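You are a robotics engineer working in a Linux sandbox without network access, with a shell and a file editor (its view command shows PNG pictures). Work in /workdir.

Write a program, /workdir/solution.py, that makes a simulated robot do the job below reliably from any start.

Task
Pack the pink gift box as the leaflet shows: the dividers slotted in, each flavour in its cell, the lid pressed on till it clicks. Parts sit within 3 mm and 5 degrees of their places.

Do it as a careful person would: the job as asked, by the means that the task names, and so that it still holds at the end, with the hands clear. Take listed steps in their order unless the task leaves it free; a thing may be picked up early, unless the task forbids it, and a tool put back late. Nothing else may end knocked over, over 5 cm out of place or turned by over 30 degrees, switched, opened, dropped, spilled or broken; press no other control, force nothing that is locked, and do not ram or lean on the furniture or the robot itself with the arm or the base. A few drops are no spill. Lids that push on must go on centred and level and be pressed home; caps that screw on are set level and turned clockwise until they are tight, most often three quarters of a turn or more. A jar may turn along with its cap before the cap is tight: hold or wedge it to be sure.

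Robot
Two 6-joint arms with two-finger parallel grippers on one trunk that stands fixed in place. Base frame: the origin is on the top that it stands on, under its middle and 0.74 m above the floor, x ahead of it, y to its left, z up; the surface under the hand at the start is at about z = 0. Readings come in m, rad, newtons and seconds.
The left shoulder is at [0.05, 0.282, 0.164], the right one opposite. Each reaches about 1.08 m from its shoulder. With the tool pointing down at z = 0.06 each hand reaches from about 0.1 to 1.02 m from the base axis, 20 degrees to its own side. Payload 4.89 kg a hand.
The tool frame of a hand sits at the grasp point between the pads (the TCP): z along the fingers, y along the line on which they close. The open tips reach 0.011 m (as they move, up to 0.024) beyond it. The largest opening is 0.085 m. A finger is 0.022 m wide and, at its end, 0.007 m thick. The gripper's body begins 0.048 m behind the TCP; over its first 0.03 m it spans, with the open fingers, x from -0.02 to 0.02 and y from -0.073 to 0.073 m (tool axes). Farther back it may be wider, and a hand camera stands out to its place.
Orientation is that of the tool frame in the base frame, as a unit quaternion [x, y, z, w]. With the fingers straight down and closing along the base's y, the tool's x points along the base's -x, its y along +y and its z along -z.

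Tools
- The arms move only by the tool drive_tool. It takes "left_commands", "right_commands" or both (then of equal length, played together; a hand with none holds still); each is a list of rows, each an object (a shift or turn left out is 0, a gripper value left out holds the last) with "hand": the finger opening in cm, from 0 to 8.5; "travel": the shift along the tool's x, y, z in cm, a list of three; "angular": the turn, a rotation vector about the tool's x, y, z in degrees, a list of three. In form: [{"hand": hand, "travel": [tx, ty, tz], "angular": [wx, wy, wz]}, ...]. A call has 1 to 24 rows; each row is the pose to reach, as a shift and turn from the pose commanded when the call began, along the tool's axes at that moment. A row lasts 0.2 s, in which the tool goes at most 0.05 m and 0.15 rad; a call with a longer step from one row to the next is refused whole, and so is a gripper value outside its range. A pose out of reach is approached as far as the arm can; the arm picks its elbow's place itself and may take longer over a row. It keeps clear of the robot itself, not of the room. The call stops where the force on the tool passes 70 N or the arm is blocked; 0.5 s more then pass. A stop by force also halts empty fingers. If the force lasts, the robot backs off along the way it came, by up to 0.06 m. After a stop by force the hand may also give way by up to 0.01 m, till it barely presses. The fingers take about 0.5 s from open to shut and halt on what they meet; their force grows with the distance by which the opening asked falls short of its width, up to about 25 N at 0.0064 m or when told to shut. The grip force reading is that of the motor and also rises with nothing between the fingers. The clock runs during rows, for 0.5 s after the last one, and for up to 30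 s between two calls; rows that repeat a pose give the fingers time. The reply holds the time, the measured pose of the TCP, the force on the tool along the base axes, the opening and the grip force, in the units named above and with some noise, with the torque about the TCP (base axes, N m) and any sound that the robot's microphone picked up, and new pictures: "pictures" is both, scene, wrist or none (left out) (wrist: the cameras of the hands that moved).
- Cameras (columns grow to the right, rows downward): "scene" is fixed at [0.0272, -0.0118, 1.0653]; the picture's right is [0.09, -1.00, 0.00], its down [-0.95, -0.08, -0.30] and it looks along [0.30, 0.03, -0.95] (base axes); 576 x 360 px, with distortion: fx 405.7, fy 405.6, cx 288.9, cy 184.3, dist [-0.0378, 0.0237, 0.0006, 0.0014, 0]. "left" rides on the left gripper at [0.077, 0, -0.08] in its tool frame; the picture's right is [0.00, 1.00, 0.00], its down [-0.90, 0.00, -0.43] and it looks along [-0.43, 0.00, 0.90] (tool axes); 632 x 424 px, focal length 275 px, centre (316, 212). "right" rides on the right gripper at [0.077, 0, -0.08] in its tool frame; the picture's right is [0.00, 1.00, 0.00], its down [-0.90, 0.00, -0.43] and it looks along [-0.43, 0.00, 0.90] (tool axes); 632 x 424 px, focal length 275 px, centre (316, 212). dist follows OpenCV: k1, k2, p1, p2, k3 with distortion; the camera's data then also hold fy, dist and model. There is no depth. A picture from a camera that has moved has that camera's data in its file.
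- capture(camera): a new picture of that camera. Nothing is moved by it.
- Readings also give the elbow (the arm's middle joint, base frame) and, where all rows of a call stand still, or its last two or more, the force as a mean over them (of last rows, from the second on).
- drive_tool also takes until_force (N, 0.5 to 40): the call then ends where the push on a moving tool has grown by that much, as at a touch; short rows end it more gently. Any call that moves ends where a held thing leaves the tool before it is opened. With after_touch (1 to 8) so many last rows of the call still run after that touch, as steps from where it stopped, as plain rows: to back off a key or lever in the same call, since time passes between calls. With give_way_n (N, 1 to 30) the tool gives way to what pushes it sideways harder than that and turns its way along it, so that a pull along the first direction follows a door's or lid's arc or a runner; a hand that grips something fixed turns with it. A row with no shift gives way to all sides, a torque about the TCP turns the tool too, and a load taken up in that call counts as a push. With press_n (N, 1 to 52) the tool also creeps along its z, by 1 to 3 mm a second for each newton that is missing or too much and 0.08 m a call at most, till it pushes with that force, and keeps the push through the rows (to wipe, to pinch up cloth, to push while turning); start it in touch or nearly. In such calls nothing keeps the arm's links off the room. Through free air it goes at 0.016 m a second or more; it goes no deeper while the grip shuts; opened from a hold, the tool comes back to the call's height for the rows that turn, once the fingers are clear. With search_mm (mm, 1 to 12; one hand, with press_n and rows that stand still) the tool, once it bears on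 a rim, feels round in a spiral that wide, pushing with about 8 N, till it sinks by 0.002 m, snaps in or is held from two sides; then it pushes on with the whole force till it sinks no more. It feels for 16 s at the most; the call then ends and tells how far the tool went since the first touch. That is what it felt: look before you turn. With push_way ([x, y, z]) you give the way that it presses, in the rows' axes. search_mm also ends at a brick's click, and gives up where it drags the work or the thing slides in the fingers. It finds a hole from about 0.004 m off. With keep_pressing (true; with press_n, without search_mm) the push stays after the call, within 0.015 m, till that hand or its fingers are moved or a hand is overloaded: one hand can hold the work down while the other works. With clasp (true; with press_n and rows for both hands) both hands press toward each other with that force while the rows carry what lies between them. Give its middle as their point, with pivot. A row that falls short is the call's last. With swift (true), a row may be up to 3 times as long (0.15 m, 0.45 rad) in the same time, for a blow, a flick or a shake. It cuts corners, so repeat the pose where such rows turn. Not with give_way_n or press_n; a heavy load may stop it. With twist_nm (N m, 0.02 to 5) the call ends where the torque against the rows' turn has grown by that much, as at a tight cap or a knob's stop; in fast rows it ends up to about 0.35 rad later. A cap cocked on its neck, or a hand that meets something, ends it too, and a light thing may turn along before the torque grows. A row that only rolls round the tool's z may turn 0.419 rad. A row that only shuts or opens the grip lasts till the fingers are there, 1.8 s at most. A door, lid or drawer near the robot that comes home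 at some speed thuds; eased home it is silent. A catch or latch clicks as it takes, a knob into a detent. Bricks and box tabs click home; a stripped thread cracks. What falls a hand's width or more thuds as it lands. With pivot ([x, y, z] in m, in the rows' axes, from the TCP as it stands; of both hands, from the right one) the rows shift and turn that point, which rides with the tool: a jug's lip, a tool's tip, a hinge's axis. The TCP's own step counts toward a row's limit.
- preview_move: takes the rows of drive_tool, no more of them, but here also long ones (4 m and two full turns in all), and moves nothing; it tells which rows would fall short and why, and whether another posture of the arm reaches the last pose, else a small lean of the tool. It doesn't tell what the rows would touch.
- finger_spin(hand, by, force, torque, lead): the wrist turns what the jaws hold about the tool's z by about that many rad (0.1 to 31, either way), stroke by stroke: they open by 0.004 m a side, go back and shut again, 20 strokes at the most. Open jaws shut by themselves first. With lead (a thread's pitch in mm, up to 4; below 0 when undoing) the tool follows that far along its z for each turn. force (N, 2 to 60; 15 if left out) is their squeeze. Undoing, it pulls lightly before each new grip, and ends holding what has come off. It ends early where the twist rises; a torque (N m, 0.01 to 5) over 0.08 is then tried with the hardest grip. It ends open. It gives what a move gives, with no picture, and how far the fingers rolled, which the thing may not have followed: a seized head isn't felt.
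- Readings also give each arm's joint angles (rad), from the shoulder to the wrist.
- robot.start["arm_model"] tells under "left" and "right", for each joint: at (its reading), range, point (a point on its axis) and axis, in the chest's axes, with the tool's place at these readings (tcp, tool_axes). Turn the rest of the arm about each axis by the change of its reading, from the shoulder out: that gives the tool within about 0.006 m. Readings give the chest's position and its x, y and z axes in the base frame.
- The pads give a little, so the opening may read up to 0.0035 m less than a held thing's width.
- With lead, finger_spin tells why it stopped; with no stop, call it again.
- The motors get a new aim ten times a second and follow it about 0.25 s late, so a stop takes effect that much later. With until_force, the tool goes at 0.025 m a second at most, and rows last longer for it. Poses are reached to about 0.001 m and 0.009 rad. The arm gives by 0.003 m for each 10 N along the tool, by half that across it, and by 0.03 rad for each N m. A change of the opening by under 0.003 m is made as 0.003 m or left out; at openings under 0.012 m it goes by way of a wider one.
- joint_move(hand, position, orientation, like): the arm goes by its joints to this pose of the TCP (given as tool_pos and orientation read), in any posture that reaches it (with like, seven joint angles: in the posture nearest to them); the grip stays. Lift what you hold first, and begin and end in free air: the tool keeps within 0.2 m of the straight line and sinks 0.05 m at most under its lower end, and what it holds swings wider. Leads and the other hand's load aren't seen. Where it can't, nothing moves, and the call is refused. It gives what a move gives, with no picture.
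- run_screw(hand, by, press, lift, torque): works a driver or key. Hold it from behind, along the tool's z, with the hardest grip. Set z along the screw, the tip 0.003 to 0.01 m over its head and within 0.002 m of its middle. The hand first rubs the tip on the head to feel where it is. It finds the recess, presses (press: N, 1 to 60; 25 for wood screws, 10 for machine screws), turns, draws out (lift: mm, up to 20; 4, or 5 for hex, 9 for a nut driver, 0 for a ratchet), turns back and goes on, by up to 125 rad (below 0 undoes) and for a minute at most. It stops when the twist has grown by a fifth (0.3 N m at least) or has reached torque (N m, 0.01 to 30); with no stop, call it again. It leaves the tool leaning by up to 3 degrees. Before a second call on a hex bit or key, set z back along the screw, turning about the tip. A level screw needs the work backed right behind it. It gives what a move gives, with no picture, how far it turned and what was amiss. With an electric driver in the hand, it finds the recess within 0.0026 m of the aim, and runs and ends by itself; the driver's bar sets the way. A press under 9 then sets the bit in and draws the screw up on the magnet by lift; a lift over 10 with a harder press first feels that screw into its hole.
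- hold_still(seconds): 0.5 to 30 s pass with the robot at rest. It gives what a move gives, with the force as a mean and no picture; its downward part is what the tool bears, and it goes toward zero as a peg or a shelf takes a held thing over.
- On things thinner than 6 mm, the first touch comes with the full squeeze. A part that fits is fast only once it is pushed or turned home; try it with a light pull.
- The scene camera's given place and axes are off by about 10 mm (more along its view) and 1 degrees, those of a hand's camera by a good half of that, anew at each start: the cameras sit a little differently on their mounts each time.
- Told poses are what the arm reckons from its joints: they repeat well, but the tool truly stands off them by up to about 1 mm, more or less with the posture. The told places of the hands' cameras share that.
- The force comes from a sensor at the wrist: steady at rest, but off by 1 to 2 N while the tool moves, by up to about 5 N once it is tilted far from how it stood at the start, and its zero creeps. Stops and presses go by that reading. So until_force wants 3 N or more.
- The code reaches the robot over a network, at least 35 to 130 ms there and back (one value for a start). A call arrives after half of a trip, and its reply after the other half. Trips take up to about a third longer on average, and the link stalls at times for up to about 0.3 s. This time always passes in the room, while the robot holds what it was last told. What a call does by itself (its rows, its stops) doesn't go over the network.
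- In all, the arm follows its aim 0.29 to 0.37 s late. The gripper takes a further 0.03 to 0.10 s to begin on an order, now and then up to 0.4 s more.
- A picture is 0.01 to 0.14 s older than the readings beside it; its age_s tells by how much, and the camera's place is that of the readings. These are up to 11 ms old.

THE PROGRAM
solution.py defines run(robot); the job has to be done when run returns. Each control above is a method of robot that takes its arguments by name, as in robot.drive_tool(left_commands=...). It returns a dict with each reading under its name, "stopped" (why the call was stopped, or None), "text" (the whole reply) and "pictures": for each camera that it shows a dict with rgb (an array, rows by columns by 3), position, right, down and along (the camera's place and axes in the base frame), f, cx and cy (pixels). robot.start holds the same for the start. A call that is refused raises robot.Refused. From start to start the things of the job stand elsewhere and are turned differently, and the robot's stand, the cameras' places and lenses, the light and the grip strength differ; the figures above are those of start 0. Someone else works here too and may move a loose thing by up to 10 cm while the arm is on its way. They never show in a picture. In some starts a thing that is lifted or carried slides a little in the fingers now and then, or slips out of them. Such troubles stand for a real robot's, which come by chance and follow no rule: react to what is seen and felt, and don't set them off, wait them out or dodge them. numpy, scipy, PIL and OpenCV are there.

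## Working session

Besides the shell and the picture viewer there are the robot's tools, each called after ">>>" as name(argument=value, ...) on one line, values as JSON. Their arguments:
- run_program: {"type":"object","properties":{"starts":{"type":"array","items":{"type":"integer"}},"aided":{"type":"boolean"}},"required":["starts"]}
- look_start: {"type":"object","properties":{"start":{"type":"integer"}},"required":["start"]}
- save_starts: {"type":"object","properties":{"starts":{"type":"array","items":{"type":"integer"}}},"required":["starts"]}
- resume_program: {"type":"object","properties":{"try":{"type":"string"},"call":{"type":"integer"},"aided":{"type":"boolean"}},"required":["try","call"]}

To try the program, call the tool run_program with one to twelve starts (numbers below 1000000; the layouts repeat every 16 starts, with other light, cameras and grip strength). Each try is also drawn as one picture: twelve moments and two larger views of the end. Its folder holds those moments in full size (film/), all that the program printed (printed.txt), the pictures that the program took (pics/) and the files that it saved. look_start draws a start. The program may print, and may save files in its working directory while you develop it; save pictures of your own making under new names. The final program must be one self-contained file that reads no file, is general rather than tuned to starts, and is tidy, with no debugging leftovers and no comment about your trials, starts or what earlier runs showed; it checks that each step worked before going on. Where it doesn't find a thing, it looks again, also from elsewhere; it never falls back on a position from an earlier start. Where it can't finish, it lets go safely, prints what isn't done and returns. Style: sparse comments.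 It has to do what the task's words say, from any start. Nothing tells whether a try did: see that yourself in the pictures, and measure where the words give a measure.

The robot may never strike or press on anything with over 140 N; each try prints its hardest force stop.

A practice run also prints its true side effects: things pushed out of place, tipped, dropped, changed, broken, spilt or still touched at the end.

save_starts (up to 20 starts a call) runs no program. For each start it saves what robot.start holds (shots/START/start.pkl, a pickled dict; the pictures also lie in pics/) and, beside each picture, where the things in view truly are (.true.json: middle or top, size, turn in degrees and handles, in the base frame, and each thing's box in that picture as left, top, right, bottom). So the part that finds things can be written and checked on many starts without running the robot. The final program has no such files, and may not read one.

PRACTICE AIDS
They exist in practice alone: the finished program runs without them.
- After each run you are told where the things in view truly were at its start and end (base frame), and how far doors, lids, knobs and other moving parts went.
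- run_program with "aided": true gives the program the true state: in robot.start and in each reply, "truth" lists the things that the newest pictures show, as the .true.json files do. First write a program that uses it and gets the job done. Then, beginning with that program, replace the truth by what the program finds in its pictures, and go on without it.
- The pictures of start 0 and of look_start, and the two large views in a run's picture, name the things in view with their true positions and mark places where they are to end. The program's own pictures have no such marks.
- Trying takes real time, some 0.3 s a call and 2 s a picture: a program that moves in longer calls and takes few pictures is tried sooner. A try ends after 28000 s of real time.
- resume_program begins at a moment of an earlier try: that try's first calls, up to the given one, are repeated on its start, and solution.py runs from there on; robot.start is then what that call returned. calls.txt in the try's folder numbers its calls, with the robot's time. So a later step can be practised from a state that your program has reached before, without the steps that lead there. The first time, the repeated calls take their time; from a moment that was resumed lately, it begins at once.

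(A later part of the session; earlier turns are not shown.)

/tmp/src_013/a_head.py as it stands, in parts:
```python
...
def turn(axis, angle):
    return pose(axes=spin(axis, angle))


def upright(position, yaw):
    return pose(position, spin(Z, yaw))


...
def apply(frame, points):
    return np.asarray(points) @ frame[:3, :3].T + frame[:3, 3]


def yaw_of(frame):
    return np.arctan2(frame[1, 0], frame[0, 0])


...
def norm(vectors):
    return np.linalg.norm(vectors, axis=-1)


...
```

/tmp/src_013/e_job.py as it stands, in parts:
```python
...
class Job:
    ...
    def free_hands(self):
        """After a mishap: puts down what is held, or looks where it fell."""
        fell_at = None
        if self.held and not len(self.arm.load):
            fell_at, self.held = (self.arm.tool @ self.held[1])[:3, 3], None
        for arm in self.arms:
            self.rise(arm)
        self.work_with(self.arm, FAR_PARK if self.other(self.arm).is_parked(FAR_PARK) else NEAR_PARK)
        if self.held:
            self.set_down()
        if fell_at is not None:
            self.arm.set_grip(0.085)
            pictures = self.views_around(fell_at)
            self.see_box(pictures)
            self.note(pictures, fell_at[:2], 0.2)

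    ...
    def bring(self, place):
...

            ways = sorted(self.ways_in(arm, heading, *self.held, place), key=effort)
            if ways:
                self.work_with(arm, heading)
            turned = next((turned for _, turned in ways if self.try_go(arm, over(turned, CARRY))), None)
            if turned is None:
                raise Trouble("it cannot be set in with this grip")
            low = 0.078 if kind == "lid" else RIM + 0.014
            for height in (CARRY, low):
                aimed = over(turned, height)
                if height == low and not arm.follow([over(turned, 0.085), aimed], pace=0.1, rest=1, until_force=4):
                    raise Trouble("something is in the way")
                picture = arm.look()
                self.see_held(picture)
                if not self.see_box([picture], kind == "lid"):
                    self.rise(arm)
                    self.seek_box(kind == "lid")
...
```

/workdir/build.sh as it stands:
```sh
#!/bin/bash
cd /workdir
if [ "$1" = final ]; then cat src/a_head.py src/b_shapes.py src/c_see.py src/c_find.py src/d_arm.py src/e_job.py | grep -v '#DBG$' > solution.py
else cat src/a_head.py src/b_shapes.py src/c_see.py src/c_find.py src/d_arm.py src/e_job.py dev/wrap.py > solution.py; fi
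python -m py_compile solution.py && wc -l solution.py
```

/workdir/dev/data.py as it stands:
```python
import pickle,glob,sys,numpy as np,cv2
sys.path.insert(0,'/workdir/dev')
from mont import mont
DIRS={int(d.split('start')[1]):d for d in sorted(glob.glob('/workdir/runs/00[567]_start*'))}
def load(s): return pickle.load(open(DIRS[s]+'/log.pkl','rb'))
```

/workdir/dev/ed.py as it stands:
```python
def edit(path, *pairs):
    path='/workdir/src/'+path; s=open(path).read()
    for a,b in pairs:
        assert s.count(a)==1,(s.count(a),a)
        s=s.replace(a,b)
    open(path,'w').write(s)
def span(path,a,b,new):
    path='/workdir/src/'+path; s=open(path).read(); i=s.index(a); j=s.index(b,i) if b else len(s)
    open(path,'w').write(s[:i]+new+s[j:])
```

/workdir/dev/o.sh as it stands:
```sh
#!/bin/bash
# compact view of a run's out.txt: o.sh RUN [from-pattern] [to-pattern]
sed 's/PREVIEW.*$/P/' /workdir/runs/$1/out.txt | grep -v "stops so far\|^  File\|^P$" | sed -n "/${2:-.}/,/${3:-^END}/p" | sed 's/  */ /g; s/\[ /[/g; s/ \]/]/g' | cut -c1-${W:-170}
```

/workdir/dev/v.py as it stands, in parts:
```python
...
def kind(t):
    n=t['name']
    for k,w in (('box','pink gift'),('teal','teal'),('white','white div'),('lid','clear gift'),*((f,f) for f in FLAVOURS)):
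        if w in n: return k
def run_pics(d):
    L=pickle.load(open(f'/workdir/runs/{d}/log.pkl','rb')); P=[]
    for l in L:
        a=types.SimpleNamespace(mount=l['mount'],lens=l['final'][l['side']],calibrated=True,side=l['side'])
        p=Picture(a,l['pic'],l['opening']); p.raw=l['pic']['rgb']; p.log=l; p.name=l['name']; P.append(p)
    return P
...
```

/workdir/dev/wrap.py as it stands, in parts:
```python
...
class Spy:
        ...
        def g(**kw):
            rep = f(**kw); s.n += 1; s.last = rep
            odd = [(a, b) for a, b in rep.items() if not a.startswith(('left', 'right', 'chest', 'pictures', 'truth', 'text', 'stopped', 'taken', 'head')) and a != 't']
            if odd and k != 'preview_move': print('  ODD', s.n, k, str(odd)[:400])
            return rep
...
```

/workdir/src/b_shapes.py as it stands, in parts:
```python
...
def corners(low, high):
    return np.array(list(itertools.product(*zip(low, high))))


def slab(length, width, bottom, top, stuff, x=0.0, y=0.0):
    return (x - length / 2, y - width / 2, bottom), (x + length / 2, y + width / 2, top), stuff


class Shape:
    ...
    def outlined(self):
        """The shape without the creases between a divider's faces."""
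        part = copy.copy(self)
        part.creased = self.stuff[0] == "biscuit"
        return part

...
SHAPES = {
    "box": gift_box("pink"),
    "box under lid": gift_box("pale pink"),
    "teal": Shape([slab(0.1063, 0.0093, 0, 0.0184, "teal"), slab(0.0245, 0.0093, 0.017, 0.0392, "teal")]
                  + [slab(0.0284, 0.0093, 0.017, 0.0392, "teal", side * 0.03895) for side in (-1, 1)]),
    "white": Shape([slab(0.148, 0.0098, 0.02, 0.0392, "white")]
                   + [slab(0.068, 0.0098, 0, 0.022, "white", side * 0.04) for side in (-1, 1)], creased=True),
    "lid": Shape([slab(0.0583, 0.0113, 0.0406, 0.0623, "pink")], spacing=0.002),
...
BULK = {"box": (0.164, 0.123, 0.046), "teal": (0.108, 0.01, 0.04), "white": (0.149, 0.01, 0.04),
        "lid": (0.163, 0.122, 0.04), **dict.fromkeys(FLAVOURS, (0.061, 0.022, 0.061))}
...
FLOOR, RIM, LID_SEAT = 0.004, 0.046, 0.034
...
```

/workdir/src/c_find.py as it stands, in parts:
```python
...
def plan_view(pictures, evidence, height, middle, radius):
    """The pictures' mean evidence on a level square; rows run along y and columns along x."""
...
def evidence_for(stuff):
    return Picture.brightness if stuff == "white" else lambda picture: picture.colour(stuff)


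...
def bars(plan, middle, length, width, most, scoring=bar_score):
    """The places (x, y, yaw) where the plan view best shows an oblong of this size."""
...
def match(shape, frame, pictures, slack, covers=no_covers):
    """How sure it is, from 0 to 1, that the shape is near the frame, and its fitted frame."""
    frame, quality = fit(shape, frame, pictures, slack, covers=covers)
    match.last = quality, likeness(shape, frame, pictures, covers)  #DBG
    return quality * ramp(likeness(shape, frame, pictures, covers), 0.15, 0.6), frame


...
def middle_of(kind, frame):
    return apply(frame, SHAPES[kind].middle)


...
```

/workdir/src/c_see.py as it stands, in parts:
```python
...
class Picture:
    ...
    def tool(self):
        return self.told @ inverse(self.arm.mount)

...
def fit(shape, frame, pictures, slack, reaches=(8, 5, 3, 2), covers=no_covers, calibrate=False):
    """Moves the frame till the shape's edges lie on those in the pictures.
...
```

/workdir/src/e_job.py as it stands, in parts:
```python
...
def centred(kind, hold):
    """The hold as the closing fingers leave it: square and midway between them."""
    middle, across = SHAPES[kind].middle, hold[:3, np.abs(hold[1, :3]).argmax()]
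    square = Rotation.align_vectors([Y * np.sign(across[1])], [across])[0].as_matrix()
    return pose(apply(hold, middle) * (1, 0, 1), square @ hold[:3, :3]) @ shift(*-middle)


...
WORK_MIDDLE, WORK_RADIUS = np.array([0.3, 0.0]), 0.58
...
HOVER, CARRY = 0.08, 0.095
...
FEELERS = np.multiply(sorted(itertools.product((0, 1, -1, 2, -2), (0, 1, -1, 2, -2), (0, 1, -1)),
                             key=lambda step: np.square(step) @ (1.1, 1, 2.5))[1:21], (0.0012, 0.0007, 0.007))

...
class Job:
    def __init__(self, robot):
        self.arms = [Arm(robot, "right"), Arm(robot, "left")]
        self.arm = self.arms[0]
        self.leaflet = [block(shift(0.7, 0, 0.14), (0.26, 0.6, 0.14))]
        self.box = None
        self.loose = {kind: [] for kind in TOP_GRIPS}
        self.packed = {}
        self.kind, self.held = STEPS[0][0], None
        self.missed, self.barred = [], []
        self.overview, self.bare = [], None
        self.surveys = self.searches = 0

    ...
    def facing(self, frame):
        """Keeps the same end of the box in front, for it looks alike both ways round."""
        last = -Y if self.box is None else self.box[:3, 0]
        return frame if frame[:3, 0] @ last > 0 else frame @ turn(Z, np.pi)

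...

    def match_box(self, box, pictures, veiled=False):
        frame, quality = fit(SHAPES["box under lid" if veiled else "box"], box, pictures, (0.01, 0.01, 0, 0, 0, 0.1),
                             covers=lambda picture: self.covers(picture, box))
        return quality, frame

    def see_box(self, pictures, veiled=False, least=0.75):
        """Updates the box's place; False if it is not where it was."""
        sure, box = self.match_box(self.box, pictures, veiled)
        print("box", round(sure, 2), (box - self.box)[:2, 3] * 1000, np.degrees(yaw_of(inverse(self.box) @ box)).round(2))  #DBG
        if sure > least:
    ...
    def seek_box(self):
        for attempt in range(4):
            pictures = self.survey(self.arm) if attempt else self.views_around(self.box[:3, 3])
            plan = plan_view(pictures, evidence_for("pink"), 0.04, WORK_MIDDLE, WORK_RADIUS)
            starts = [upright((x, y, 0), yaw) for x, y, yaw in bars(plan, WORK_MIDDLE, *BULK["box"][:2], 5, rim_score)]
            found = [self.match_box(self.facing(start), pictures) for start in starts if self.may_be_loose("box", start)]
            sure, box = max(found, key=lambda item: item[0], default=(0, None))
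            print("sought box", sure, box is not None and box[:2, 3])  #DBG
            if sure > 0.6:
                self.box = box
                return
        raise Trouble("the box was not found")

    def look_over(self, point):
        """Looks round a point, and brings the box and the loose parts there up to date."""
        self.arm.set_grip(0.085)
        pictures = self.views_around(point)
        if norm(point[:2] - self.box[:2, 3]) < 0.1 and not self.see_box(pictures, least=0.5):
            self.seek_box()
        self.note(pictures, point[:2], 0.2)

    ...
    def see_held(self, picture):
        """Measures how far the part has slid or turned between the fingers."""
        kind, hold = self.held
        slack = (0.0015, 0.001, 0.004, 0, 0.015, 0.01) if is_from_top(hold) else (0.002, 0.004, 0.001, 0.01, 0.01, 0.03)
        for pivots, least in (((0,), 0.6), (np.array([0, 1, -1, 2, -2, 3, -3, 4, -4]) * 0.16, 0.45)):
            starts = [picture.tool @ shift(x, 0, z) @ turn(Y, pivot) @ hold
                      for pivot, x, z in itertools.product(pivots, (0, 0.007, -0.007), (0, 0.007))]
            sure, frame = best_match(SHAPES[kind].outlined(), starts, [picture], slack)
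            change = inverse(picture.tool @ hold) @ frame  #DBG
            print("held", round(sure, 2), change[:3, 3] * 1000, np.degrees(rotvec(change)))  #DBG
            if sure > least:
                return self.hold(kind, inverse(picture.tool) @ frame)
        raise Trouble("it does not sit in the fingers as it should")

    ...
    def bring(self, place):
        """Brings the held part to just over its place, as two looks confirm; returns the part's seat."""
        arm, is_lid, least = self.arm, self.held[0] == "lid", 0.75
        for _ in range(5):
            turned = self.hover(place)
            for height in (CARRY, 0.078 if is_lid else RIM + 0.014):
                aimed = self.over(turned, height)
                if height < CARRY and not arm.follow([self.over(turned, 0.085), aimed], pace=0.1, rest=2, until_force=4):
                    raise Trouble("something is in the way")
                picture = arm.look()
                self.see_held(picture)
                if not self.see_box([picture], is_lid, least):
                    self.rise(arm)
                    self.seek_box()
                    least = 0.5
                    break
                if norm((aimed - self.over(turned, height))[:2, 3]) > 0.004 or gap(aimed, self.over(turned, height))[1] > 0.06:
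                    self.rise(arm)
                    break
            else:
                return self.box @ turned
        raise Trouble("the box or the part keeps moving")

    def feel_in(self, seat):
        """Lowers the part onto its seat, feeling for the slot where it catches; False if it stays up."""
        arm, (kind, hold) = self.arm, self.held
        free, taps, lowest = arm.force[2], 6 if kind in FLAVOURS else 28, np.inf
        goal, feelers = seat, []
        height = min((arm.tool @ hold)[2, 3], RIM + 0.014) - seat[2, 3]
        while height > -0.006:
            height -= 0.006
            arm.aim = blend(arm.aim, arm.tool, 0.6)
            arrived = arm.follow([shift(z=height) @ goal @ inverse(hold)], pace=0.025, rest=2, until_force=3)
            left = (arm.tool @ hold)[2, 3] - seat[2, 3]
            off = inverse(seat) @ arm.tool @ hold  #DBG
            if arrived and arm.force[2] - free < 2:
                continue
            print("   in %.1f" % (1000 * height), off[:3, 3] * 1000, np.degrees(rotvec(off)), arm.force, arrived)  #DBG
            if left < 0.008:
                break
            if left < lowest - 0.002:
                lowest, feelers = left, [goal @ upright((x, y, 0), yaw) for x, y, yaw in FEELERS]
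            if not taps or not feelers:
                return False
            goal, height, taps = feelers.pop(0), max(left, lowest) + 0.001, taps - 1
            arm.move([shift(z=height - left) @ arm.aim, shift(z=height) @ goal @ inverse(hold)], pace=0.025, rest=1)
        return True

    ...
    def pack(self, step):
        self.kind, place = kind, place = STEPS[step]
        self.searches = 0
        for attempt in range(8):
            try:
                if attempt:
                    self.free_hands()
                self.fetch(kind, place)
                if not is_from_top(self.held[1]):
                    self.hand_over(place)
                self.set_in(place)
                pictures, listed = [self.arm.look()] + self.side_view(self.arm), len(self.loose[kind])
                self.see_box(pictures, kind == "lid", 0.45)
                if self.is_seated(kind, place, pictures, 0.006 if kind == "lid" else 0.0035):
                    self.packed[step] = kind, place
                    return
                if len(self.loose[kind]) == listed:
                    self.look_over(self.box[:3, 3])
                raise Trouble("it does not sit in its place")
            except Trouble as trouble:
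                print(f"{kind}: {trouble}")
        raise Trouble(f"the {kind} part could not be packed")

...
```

```bash
cd /workdir && sed -n '196,215p' runs/015_start8/calls.txt | cut -c1-200; ls runs/015_start8; python - <<'EOF'
import pickle
L=pickle.load(open('runs/015_start8/log.pkl','rb'))
for i in (38,39,40,41,42):
    print(i,L[i]['call'],L[i]['side'])
    for t in L[i]['truth']:
        if 'white' in t['name'] or 'teal' in t['name'] or 'pink gift' in t['name']: print('  ',{k:v for k,v in t.items() if k not in('box','picture_box','in_picture')})
EOF
```

```text
196 281.7 s capture
197 284.5 s drive_tool
198 284.5 s capture
199 287.1 s drive_tool
200 289.4 s drive_tool
201 291.6 s drive_tool
202 293.0 s drive_tool
203 294.5 s drive_tool
204 295.8 s drive_tool
205 297.5 s drive_tool
206 298.9 s drive_tool
207 300.3 s drive_tool
208 302.3 s drive_tool
209 303.8 s drive_tool
210 306.0 s drive_tool
211 307.3 s drive_tool
212 308.8 s drive_tool
213 311.0 s drive_tool
214 312.5 s drive_tool
215 314.0 s drive_tool
calls.txt
film
film.png
log.pkl
out.txt
pics
printed.txt
solution.py
38 196 left
   {'name': 'pink gift box', 'centre': [0.417, 0.011, 0.023], 'size': [0.164, 0.123, 0.046], 'yaw': -9.0, 'tilt': 0, 'foot_top_z': [0.0, 0.046]}
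   {'name': 'short teal divider', 'centre': [0.417, 0.011, 0.024], 'size': [0.108, 0.01, 0.04], 'yaw': -99.0, 'tilt': 0, 'foot_top_z': [0.004, 0.044]}
   {'name': 'long white divider', 'centre': [0.419, 0.031, 0.114], 'size': [0.149, 0.01, 0.04], 'yaw': -8.0, 'tilt': 3, 'foot_top_z': [0.09, 0.137]}
   {'name': 'long white divider', 'centre': [0.413, -0.007, 0.024], 'size': [0.149, 0.01, 0.04], 'yaw': -9.0, 'tilt': 0, 'foot_top_z': [0.004, 0.044]}
39 198 left
   {'name': 'pink gift box', 'centre': [0.417, 0.011, 0.023], 'size': [0.164, 0.123, 0.046], 'yaw': -9.0, 'tilt': 0, 'foot_top_z': [0.0, 0.046]}
   {'name': 'short teal divider', 'centre': [0.417, 0.011, 0.024], 'size': [0.108, 0.01, 0.04], 'yaw': -99.0, 'tilt': 0, 'foot_top_z': [0.004, 0.044]}
   {'name': 'long white divider', 'centre': [0.419, 0.03, 0.08], 'size': [0.149, 0.01, 0.04], 'yaw': -8.0, 'tilt': 3, 'foot_top_z': [0.056, 0.104]}
   {'name': 'long white divider', 'centre': [0.413, -0.007, 0.024], 'size': [0.149, 0.01, 0.04], 'yaw': -9.0, 'tilt': 0, 'foot_top_z': [0.004, 0.044]}
40 263 left
   {'name': 'pink gift box', 'centre': [0.418, 0.013, 0.023], 'size': [0.164, 0.123, 0.046], 'yaw': -8.0, 'tilt': 0, 'foot_top_z': [0.0, 0.046]}
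   {'name': 'short teal divider', 'centre': [0.418, 0.013, 0.024], 'size': [0.108, 0.01, 0.04], 'yaw': -98.0, 'tilt': 0, 'foot_top_z': [0.004, 0.044]}
   {'name': 'long white divider', 'centre': [0.42, 0.03, 0.115], 'size': [0.149, 0.01, 0.04], 'yaw': -9.0, 'tilt': 2, 'foot_top_z': [0.092, 0.138]}
   {'name': 'long white divider', 'centre': [0.415, -0.006, 0.024], 'size': [0.149, 0.01, 0.04], 'yaw': -8.0, 'tilt': 0, 'foot_top_z': [0.004, 0.044]}
41 265 left
   {'name': 'pink gift box', 'centre': [0.418, 0.013, 0.023], 'size': [0.164, 0.123, 0.046], 'yaw': -8.0, 'tilt': 0, 'foot_top_z': [0.0, 0.046]}
   {'name': 'short teal divider', 'centre': [0.418, 0.013, 0.024], 'size': [0.108, 0.01, 0.04], 'yaw': -98.0, 'tilt': 0, 'foot_top_z': [0.004, 0.044]}
   {'name': 'long white divider', 'centre': [0.42, 0.032, 0.08], 'size': [0.149, 0.01, 0.04], 'yaw': -8.0, 'tilt': 2, 'foot_top_z': [0.057, 0.103]}
   {'name': 'long white divider', 'centre': [0.415, -0.006, 0.024], 'size': [0.149, 0.01, 0.04], 'yaw': -8.0, 'tilt': 0, 'foot_top_z': [0.004, 0.044]}
42 305 left
   {'name': 'pink gift box', 'centre': [0.418, 0.015, 0.023], 'size': [0.164, 0.123, 0.046], 'yaw': -8.0, 'tilt': 0, 'foot_top_z': [0.0, 0.046]}
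   {'name': 'short teal divider', 'centre': [0.418, 0.015, 0.024], 'size': [0.108, 0.01, 0.04], 'yaw': -97.0, 'tilt': 0, 'foot_top_z': [0.004, 0.044]}
   {'name': 'long white divider', 'centre': [0.42, 0.033, 0.024], 'size': [0.149, 0.01, 0.04], 'yaw': -8.0, 'tilt': 0, 'foot_top_z': [0.004, 0.044]}
   {'name': 'long white divider', 'centre': [0.415, -0.004, 0.024], 'size': [0.149, 0.01, 0.04], 'yaw': -8.0, 'tilt': 0, 'foot_top_z': [0.004, 0.044]}
```

```bash
cd /workdir/dev && python - <<'EOF'
from ed import *
edit('b_shapes.py',
('''slab(0.1063, 0.0093, 0, 0.0184, "teal")''','''slab(0.1075, 0.0093, 0, 0.0184, "teal")'''),
('''slab(0.0284, 0.0093, 0.017, 0.0392, "teal", side * 0.03895)''','''slab(0.029, 0.0093, 0.017, 0.0392, "teal", side * 0.03925)'''),
('''slab(0.148, 0.0098, 0.02''','''slab(0.1485, 0.0098, 0.02'''),
('''slab(0.068, 0.0098, 0, 0.022, "white", side * 0.04)''','''slab(0.0685, 0.0098, 0, 0.022, "white", side * 0.04)'''))
EOF
cat > k11.py <<'EOF'
from k9 import *
for d,k,hold,a,p,tc,bc in D:
    if k not in('white','teal'): continue
    for q in (a,p):
        h=centred(k,q.log['held'][1]); c=q.tool@h
        t=min([t for t in q.log['truth'] if kind(t)==k],key=lambda t:norm(t['centre']-middle_of(k,c)))
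        out=[]
        for pv in (-0.09,-0.06,-0.03,0,0.03,0.06,0.09):
            s,f=match(SHAPES[k].outlined(),q.tool@turn(Y,pv)@h,[q],(0.0015,0.001,0.004,0,0.015,0.01))
            out.append('%5.1f:%.2f'%(np.degrees(np.arcsin(f[2,0])),s))
        print(d,k[0],'true %.1f'%np.degrees((t['foot_top_z'][1]-t['foot_top_z'][0]-0.04)/BULK[k][0]),'%5.1f'%np.degrees(np.arcsin(c[2,0])),'|',*out)
EOF
python k11.py
```

```text
/013_start1 t true 1.1   0.1 |   5.2:0.79   3.5:0.61   1.7:0.76  -0.2:0.97  -1.6:0.99  -3.2:0.98  -5.1:0.84
/013_start1 t true 1.1   0.1 |   5.2:0.79   3.5:0.82   1.8:0.71  -0.1:0.96  -1.6:0.97  -3.2:0.98  -5.1:0.78
/013_start1 w true 0.8   0.0 |   5.1:0.99   3.3:1.00   1.6:0.79  -0.4:0.86  -1.8:0.90  -3.3:0.88  -5.1:0.83
/013_start1 w true 0.4   0.2 |   5.2:1.00   3.4:1.00   1.6:0.91  -0.2:0.98  -1.6:0.98  -3.2:0.95  -5.0:0.87
/013_start1 w true 0.4   0.1 |   5.2:1.00   3.5:1.00   1.7:0.87  -0.2:0.92  -1.6:0.95  -3.1:0.95  -4.9:0.93
/013_start1 w true 0.0  -0.0 |   5.0:1.00   3.3:1.00   1.4:0.87  -0.4:0.92  -1.7:0.92  -3.3:0.88  -5.2:0.80
013_start11 t true 0.0   0.2 |   5.0:0.26   3.6:0.43   1.9:0.54  -0.3:0.86  -1.5:0.90  -3.2:0.83  -4.9:0.78
013_start11 t true -0.0   0.2 |   5.2:0.43   3.5:0.49   1.8:0.52   0.2:0.49  -1.7:0.67  -3.1:0.66  -4.9:0.57
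013_start11 w true 0.0  -0.1 |   4.7:0.55   3.1:0.84   1.4:0.69  -0.7:0.74  -1.7:0.88  -3.5:0.79  -5.2:0.73
013_start11 w true 0.4   0.3 |   5.2:0.75   3.5:0.79   1.7:0.64  -0.3:0.79  -1.3:0.84  -3.2:0.79  -4.9:0.74
013_start11 w true 0.8   0.2 |   5.0:0.95   3.3:0.99   1.4:0.96   0.1:0.96  -1.2:0.97  -3.0:0.86  -4.7:0.85
013_start11 w true 0.4  -0.1 |   4.6:0.91   3.0:0.90   1.3:0.83  -0.5:0.92  -1.4:0.93  -3.3:0.82  -5.0:0.82
/013_start2 t true 0.0  -0.1 |   4.9:0.63   3.2:0.80   1.5:0.90  -0.3:0.96  -1.5:0.96  -3.5:0.79  -5.3:0.73
/013_start2 t true 0.5  -0.1 |   4.9:0.62   3.2:0.78   1.6:0.75  -0.4:0.95  -1.6:0.96  -3.5:0.81  -5.3:0.66
/013_start2 w true 0.4   0.1 |   5.1:0.96   3.5:0.99   1.8:1.00   0.2:1.00  -1.6:0.97  -3.0:0.99  -5.2:0.82
/013_start2 w true 0.0   0.2 |   5.1:0.97   3.5:1.00   1.8:1.00   0.2:0.99  -1.6:1.00  -2.9:1.00  -5.0:0.86
/013_start2 w true 0.4  -0.0 |   4.9:0.96   3.4:1.00   1.7:1.00   0.1:1.00  -1.6:0.99  -3.2:0.98  -5.1:0.80
/013_start2 w true 0.0  -0.2 |   4.7:0.97   3.1:1.00   1.5:1.00  -0.2:1.00  -1.8:1.00  -3.3:1.00  -5.2:0.91
015_start10 t true 0.0   0.0 |   5.3:0.68   3.1:0.58   1.4:0.64  -0.3:0.77  -2.1:0.91  -3.2:0.91  -4.8:0.87
015_start10 t true 0.0  -0.1 |   5.2:0.72   3.0:0.58   1.3:0.65  -0.4:0.79  -2.2:0.94  -3.3:0.92  -5.3:0.75
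015_start10 w true 0.0  -0.0 |   5.0:0.97   3.3:1.00   1.5:0.99  -0.2:1.00  -1.6:0.99  -3.1:0.92  -5.4:0.83
015_start10 w true 0.4  -0.1 |   4.9:0.99   3.2:0.97   1.4:0.99  -0.5:0.99  -1.4:0.99  -3.4:0.91  -5.2:0.88
015_start10 w true 0.0  -0.1 |   5.0:0.98   3.2:0.98   1.4:1.00  -0.3:0.99  -1.9:0.98  -3.0:0.97  -5.3:0.86
015_start10 w true 0.0  -0.2 |   4.8:0.99   3.1:0.97   1.2:0.99  -0.4:0.99  -2.0:0.99  -3.3:0.97  -5.7:0.89
015_start13 t true 0.0  -0.3 |   4.7:0.53   3.1:0.56   1.4:0.62  -0.7:0.93  -2.0:0.93  -3.3:0.93  -5.4:0.68
015_start13 t true 1.1   0.4 |   5.5:0.73   3.8:0.75   1.9:0.81  -0.1:0.93  -1.2:0.92  -2.7:0.90  -4.9:0.62
015_start13 w true 0.0   0.0 |   5.0:0.93   3.3:0.97   1.6:0.96  -0.0:0.97  -1.8:0.98  -3.2:0.98  -5.0:0.97
015_start13 w true 0.4   0.2 |   5.1:0.91   3.4:0.97   1.7:0.96   0.0:0.98  -1.7:0.98  -3.0:0.98  -4.8:0.87
015_start13 w true 0.0   0.1 |   5.0:0.78   3.4:0.95   1.7:0.97   0.0:0.96  -1.7:0.96  -3.1:0.97  -4.8:0.86
015_start13 w true 0.0   0.0 |   5.0:0.89   3.3:0.96   1.6:0.95  -0.1:0.96  -1.7:0.96  -3.1:0.95  -4.9:0.96
/015_start3 t true 0.5   0.3 |   5.3:0.86   3.6:0.76   2.0:0.71  -0.3:1.00  -1.4:0.99  -2.9:0.95  -5.0:0.57
/015_start3 t true 0.5  -0.1 |   5.0:0.89   3.3:0.72   1.6:0.63  -0.5:0.97  -1.5:0.92  -3.3:0.80  -5.3:0.53
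/015_start3 w true 0.4   0.1 |   5.0:0.68   3.4:0.82   1.7:0.89  -0.1:0.85  -1.6:0.91  -3.1:0.92  -4.9:0.81
/015_start3 w true 0.4  -0.1 |   4.9:0.85   3.2:0.89   1.5:0.99  -0.2:0.94  -1.9:1.00  -3.3:0.97  -5.1:0.88
/015_start3 w true 0.4  -0.1 |   4.8:0.94   3.1:0.97   1.5:1.00  -0.2:0.89  -1.9:0.98  -3.3:0.97  -5.1:0.88
/015_start3 w true 0.8   0.2 |   5.1:0.81   3.4:0.99   1.7:0.99  -0.1:0.99  -1.5:1.00  -3.1:0.95  -4.8:0.89
/015_start8 t true 0.0   0.0 |   5.0:0.57   3.4:0.76   1.8:0.67  -0.2:0.97  -1.7:0.99  -3.3:0.96  -5.1:0.85
/015_start8 t true 0.5  -0.1 |   5.0:0.75   3.3:0.66   1.5:0.70  -0.5:0.99  -1.8:1.00  -3.5:0.96  -5.4:0.81
/015_start8 w true 0.4  -0.2 |   4.8:0.76   3.0:0.90   1.3:0.90  -0.6:0.94  -2.0:0.93  -3.6:0.87  -5.4:0.85
/015_start8 w true 0.0  -0.1 |   4.8:0.76   3.1:0.76   1.4:0.75  -0.4:0.91  -1.8:0.86  -3.6:0.84  -5.4:0.81
/015_start8 w true 2.7   0.1 |   5.2:0.78   3.3:0.80   1.8:0.85  -0.1:0.89  -2.1:0.97  -3.6:0.97  -5.0:0.97
/015_start8 w true 3.1  -0.1 |   5.0:0.78   3.1:0.83   1.6:0.84  -0.3:0.90  -2.3:1.00  -3.8:1.00  -5.2:0.99
```

```bash
cd /workdir/dev && python - <<'EOF'
from v import *
P=run_pics('015_start8')
for i in range(29,39):
    p=P[i]; print(i,p.name,p.log['side'],p.log['call'],p.opening)
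    for t in p.log['truth']:
        if kind(t)=='white' and norm(np.array(t['centre'])-[.413,-.007,.024])>0.01: print('    ',t['centre'],t['size'],t['yaw'],t['tilt'],t['foot_top_z'])
    if p.log['held']:
        a=[x for x in p.log['aims']]
        for aim in a:
            f=aim@p.log['held'][1]; c=apply(f,corners((-.0745,-.005,0),(.0745,.005,.04)))
            print('       est',c.mean(0)*1000,c[:,2].min()*1000,c[:,2].max()*1000,np.degrees(np.arccos(f[2,2])),np.degrees(yaw_of(f)))
im=np.hstack([P[36].raw,P[37].raw]); im2=np.hstack([P[35].raw,P[38].raw])
cv2.imwrite('/tmp/a.png',np.vstack([im,im2])[...,::-1])
EOF
W=160 ./o.sh 015_start8 'slipped' 'handover' | grep -v '^noted' | head -20
```

```text
29 side_view right 142 0.0317
     [0.28, -0.03, 0.02] [0.149, 0.01, 0.04] -78.0 0 [0.0, 0.04]
30 views right 152 0.0851
     [0.296, -0.068, 0.005] [0.149, 0.01, 0.04] -81.0 90 [0.0, 0.01]
31 views right 155 0.0847
     [0.296, -0.068, 0.005] [0.149, 0.01, 0.04] -81.0 90 [0.0, 0.01]
32 views right 158 0.0847
     [0.296, -0.068, 0.005] [0.149, 0.01, 0.04] -81.0 90 [0.0, 0.01]
33 fetch right 163 0.062
     [0.296, -0.068, 0.005] [0.149, 0.01, 0.04] -81.0 90 [0.0, 0.01]
34 side_view right 166 0.062
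     [0.296, -0.068, 0.005] [0.149, 0.01, 0.04] -81.0 90 [0.0, 0.01]
35 hand_over right 172 0.04
     [0.295, -0.068, 0.1] [0.149, 0.01, 0.04] -81.0 90 [0.095, 0.105]
       est [295.01 -69.27 100.7 ] 95.3488571650335 106.05560902179678 89.88463163650884 99.53486337843125
       est [522.25 782.6  403.99] 398.60511291766136 409.373861205971 90.0 51.34351806054366
36 hand_over left 181 0.0299
     [0.241, -0.126, 0.156] [0.149, 0.01, 0.04] 0.0 44 [0.138, 0.174]
       est [ 240.57 -124.79  155.64] 137.68482642764943 173.6030410759362 44.19853590390614 -179.95029915175948
       est [255.34 -67.89 215.39] 197.78822380437234 232.99351183258602 45.6575379202063 -0.2871506495294386
37 side_view left 184 0.0299
     [0.241, -0.126, 0.156] [0.149, 0.01, 0.04] 0.0 44 [0.138, 0.174]
       est [ 240.57 -124.79  155.64] 137.68482642764943 173.6030410759362 44.19853590390614 -179.95029915175948
       est [255.65 -32.39 180.74] 163.0746016222901 198.4042036370815 45.62777236303019 -0.31958724240887354
38 bring left 196 0.0099
     [0.419, 0.031, 0.114] [0.149, 0.01, 0.04] -8.0 3 [0.09, 0.137]
       est [ 510.84 -768.97  403.33] 383.12673806308993 423.5235500774875 0.15264304552004387 -51.34351806054366
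       est [419.58  30.62 116.37] 96.28345411917074 136.45320116937108 0.0914040534631433 -8.134216787495498
white: it slipped out of the fingers
[30/152] [31/155] [32/158] noted white [(0.98, [0.277, -0.072, 0.005], 'lying'), (0.5, [0.406, -0.195, 0.001], ''), (0.39, [0.69, 0.569, 0.006], 'lying'), (0.35
plan white right 0.9 0.1 0.062 [276.55 -71.58 4.93]
[33/163] [34/166] close 0.77 [-0.44 0.27 -1.06] [1.33 -0.14 -0.24] [275.57 -72.19 5.17]
gripped 0.04 42.7 [0.18 0.94 0.31]
[35/172] held 0.86 [1.04 -0.89 -0.1] [0.04 -0.04 0.4]
[36/181] [37/184] handover [0.28 -0.14 0.17] 0.0 0.96 [0.68 -1.78 -1.25] [0.1 0.18 -0.18]
lid: it slipped out of the fingers
[82/544] noted lid [(1.0, [0.432, -0.274, 0.0], '')]
plan lid left 0.9 0.0 0.0333 [432.14 -274.12 0.]
[83/549] [84/552] close 0.96 [0.81 -0.06 0.] [0. 0. -0.19] [432.06 -273.32 0.]
gripped 0.0121 42.6 [-0.27 0.01 0.25]
[85/561] held 0.98 [0.74 -0.99 -0.88] [-0. 0.07 0.16]
box 0.97 [-0. 0.12] -0.04
[86/563] held 0.98 [-0.11 -0.06 0.28] [0. -0.07 0.01]
box 0.85 [0.18 -0.14] 0.08
 in -4.0 [0.58 -0.31 1.19] [-0.01 0.01 0.33] [-0.6 0.6 0.9] False
 lid [418.97 14.36 102.38] [-0.52 0.66 2.73] 
 lid [419.17 14.26 102.28] [-1.47 1.36 7.48] 
 lid [419.07 14.26 102.28] [-0.37 0.65 9.76] 
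```

View /tmp/a.png

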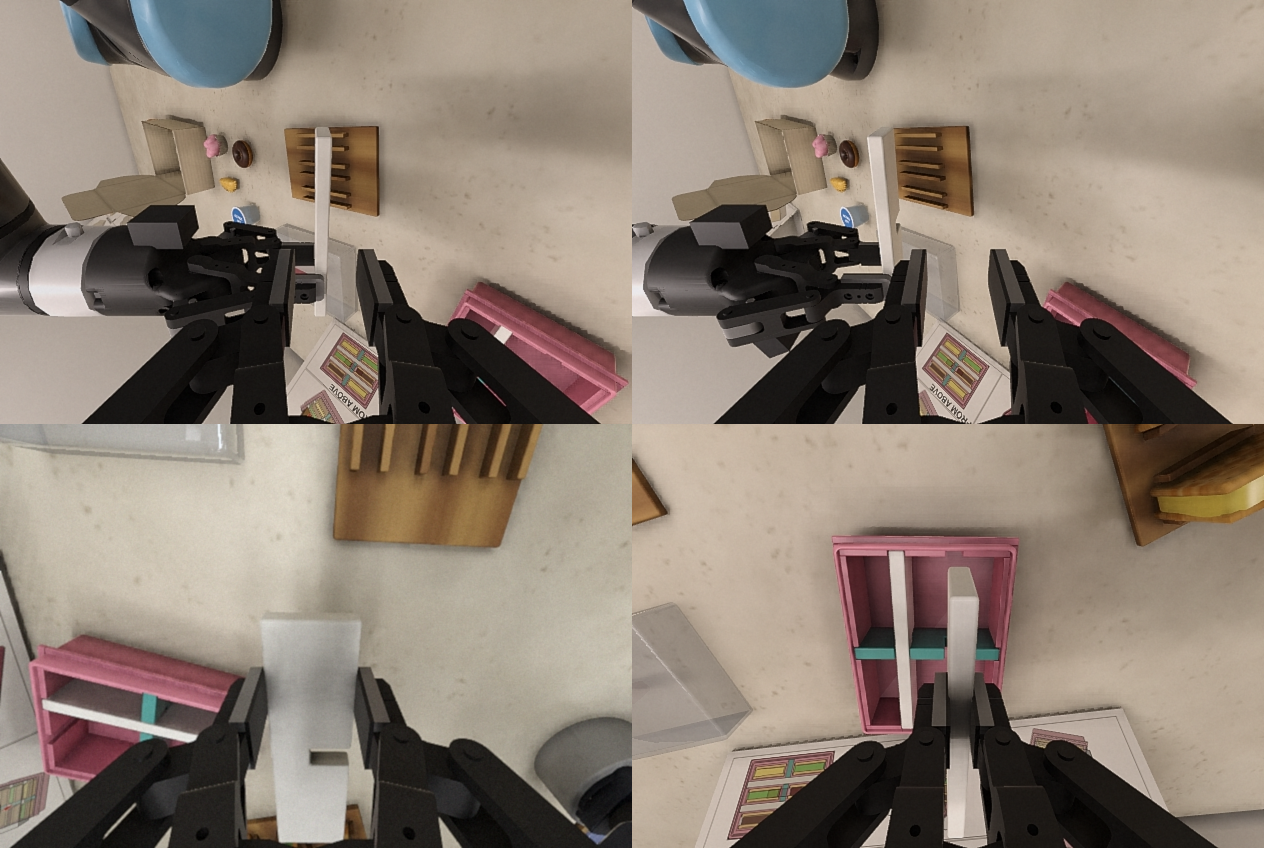

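```bash
cd /workdir/dev && cat > k12.py <<'EOF'
from v import *
P=run_pics('015_start10')
for a,b in ((77,78),(78,81),(81,84),(84,88),(88,92),(94,95),(95,98),(98,101),(101,105)):
    Q=P[a:b]; p=Q[0]; print(a,b,[q.name for q in Q],p.log['held'] and p.log['held'][0])
    j=Job.__new__(Job); j.packed=p.log['packed']; j.held=p.log['held']; j.box=p.log['box']
    t=[t for q in Q for t in q.log['truth'] if kind(t)=='box']
    for stuff in ('pink','pale pink'):
        plan=plan_view(Q,evidence_for(stuff),0.04,WORK_MIDDLE,WORK_RADIUS)
        st=[upright((x,y,0),yaw) for x,y,yaw in bars(plan,WORK_MIDDLE,*BULK['box'][:2],5,rim_score)]
        f=sorted([j.match_box(j.facing(s),Q,stuff!='pink') for s in st],key=lambda x:-x[0])
        print('   ',stuff,[(round(s,2),(g[:2,3]*1000).round(1).tolist()) for s,g in f[:2]],t and t[0]['centre'], 'direct %.2f'%j.match_box(j.box,Q,stuff!='pink')[0])
cv2.imwrite('/tmp/a.png',np.vstack([np.hstack([P[i].raw for i in r]) for r in((77,78),(79,80))])[...,::-1])
EOF
python k12.py
```

```text
77 78 ['bring'] lid
    pink [(0.03, [66.2, 142.0]), (0.0, [29.5, 220.3])] [0.118, 0.159, 0.023] direct 0.10
    pale pink [(0.73, [118.9, 158.8]), (0.19, [163.9, 174.4])] [0.118, 0.159, 0.023] direct 0.72
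78 81 ['views', 'views', 'views'] lid
    pink [(0.49, [119.2, 159.2]), (0.14, [537.9, 2.1])] [0.118, 0.159, 0.023] direct 0.50
    pale pink [(0.91, [119.2, 159.1]), (0.26, [223.4, 195.5])] [0.118, 0.159, 0.023] direct 0.91
81 84 ['views', 'views', 'views'] lid
    pink [(0.38, [119.6, 159.2]), (0.12, [797.6, 211.7])] [0.118, 0.159, 0.023] direct 0.42
    pale pink [(0.67, [119.1, 158.9]), (0.17, [757.5, 150.5])] [0.118, 0.159, 0.023] direct 0.82
84 88 ['views', 'views', 'views', 'views'] lid
    pink [(0.58, [119.6, 159.0]), (0.19, [106.3, 197.8])] [0.118, 0.159, 0.023] direct 0.59
    pale pink [(0.84, [119.6, 159.1]), (0.68, [816.1, 150.4])] [0.118, 0.159, 0.023] direct 0.78
88 92 ['views', 'views', 'views', 'views'] lid
    pink [(0.46, [119.4, 159.0]), (0.03, [764.8, 345.2])] [0.118, 0.159, 0.023] direct 0.53
    pale pink [(0.82, [119.2, 158.9]), (0.18, [708.4, 75.2])] [0.118, 0.159, 0.023] direct 0.88
94 95 ['bring'] lid
    pink [(0.05, [66.1, 142.7]), (0.0, [29.5, 220.3])] [0.118, 0.159, 0.023] direct 0.13
    pale pink [(0.74, [118.8, 158.5]), (0.28, [71.4, 141.9])] [0.118, 0.159, 0.023] direct 0.74
95 98 ['views', 'views', 'views'] lid
    pink [(0.51, [119.4, 159.1]), (0.13, [537.3, 2.3])] [0.118, 0.159, 0.023] direct 0.53
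    pale pink [(0.95, [119.3, 159.0]), (0.25, [223.6, 195.4])] [0.118, 0.159, 0.023] direct 0.93
98 101 ['views', 'views', 'views'] lid
    pink [(0.09, [821.9, 260.9]), (0.02, [703.4, 326.1])] [0.118, 0.159, 0.023] direct 0.27
    pale pink [(0.9, [118.8, 158.8]), (0.11, [782.5, 269.1])] [0.118, 0.159, 0.023] direct 0.95
101 105 ['views', 'views', 'views', 'views'] lid
    pink [(0.62, [119.7, 158.9]), (0.11, [226.6, 188.2])] [0.118, 0.159, 0.023] direct 0.72
    pale pink [(0.86, [119.7, 158.9]), (0.16, [224.6, 193.9])] [0.118, 0.159, 0.023] direct 0.94
```

View /tmp/a.png

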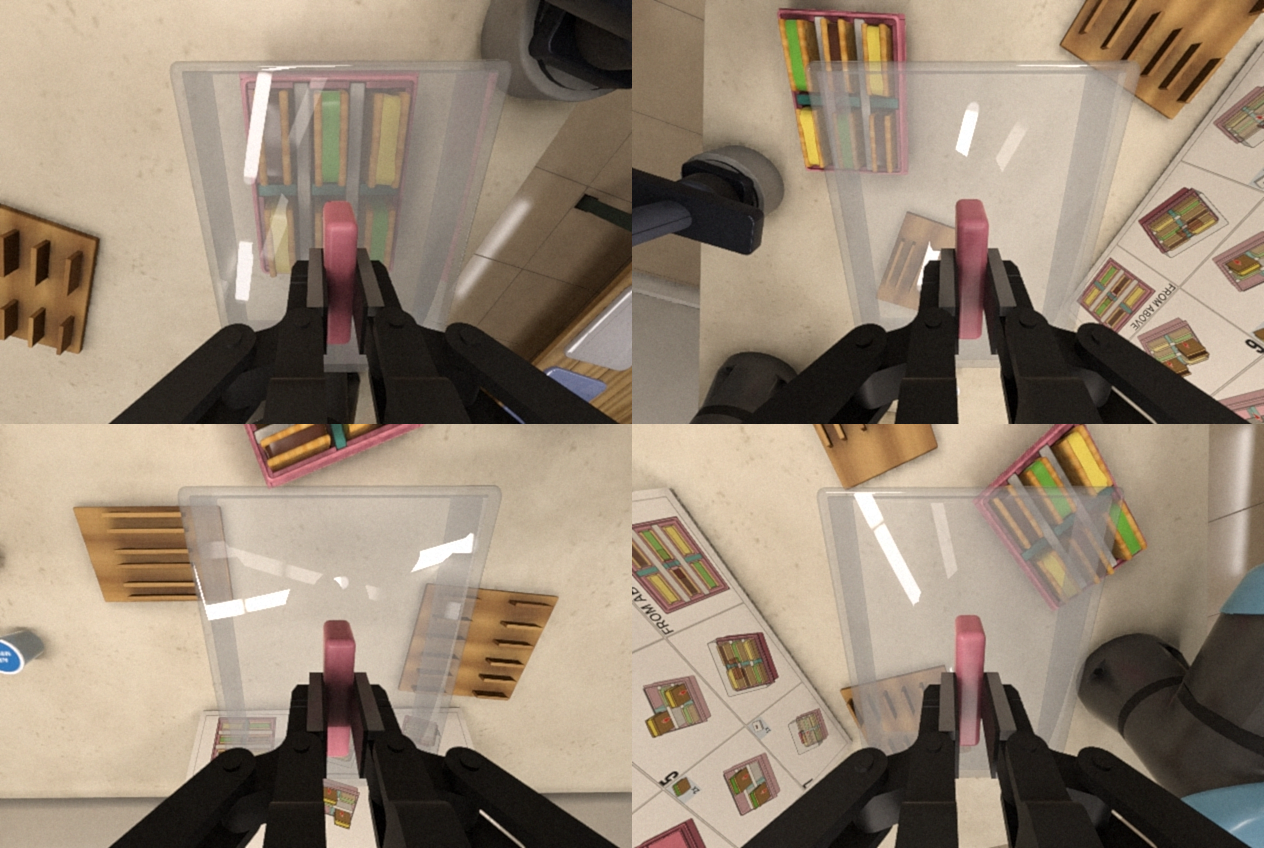

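```bash
cd /workdir/dev && python - <<'EOF'
from ed import *
edit('e_job.py',
('''    def match_box(self, box, pictures, veiled=False):
        frame, quality = fit(SHAPES["box under lid" if veiled else "box"], box, pictures, (0.01, 0.01, 0, 0, 0, 0.1),
                             covers=lambda picture: self.covers(picture, box))
        return quality, frame

    def see_box(self, pictures, veiled=False, least=0.75):
        """Updates the box's place; False if it is not where it was."""
        sure, box = self.match_box(self.box, pictures, veiled)
''','''    def box_shape(self):
        return SHAPES["box under lid" if self.kind == "lid" else "box"]

    def match_box(self, box, pictures):
        frame, quality = fit(self.box_shape(), box, pictures, (0.01, 0.01, 0, 0, 0, 0.1),
                             covers=lambda picture: self.covers(picture, box))
        return quality, frame

    def see_box(self, pictures, least=0.5):
        """Updates the box's place; False if it is not where it was."""
        sure, box = self.match_box(self.box, pictures)
'''),
('''            plan = plan_view(pictures, evidence_for("pink"), 0.04, WORK_MIDDLE, WORK_RADIUS)
            starts = [upright((x, y, 0), yaw) for x, y, yaw in bars(plan, WORK_MIDDLE, *BULK["box"][:2], 5, rim_score)]''',
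'''            plan = plan_view(pictures, evidence_for(self.box_shape().stuff[0]), 0.04, WORK_MIDDLE, WORK_RADIUS)
            starts = [upright((x, y, 0), yaw) for x, y, yaw in bars(plan, WORK_MIDDLE, *BULK["box"][:2], 5, rim_score)]'''),
('''not self.see_box(pictures, least=0.5):''','''not self.see_box(pictures):'''),
('''        arm, is_lid, least = self.arm, self.held[0] == "lid", 0.75
''','''        arm = self.arm
        low, least = (0.078, 0.6) if self.held[0] == "lid" else (RIM + 0.014, 0.75)
'''),
('''(CARRY, 0.078 if is_lid else RIM + 0.014)''','''(CARRY, low)'''),
('''self.see_box([picture], is_lid, least)''','''self.see_box([picture], least)'''),
('''self.see_box(pictures, kind == "lid", 0.45)''','''self.see_box(pictures)'''),
('''(0.0015, 0.001, 0.004, 0, 0.015, 0.01)''','''(0.0015, 0.001, 0.004, 0, 0.006, 0.01)'''),
('''np.square(step) @ (1.1, 1, 2.5)''','''np.square(step) @ (1, 1.1, 2.5)'''),
('''        """Lowers the part onto its seat, feeling for the slot where it catches; False if it stays up."""''',
 '''        """Lowers the part, feeling for the slot where it catches; True once it is far enough in to settle by itself."""'''),
('''            if left < lowest - 0.002:
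                lowest, feelers = left, [goal @ upright((x, y, 0), yaw) for x, y, yaw in FEELERS]
            if not taps or not feelers:
                return False
''','''            guided = kind != "lid" and left < 0.027
            if left < lowest - 0.002:
                lowest, feelers = left, [goal @ upright((x, y, 0), yaw) for x, y, yaw in FEELERS[:2 if guided else 20]]
            if not taps or not feelers:
                return guided
'''))
EOF
cd .. && ./build.sh
```

```text
1546 solution.py
```

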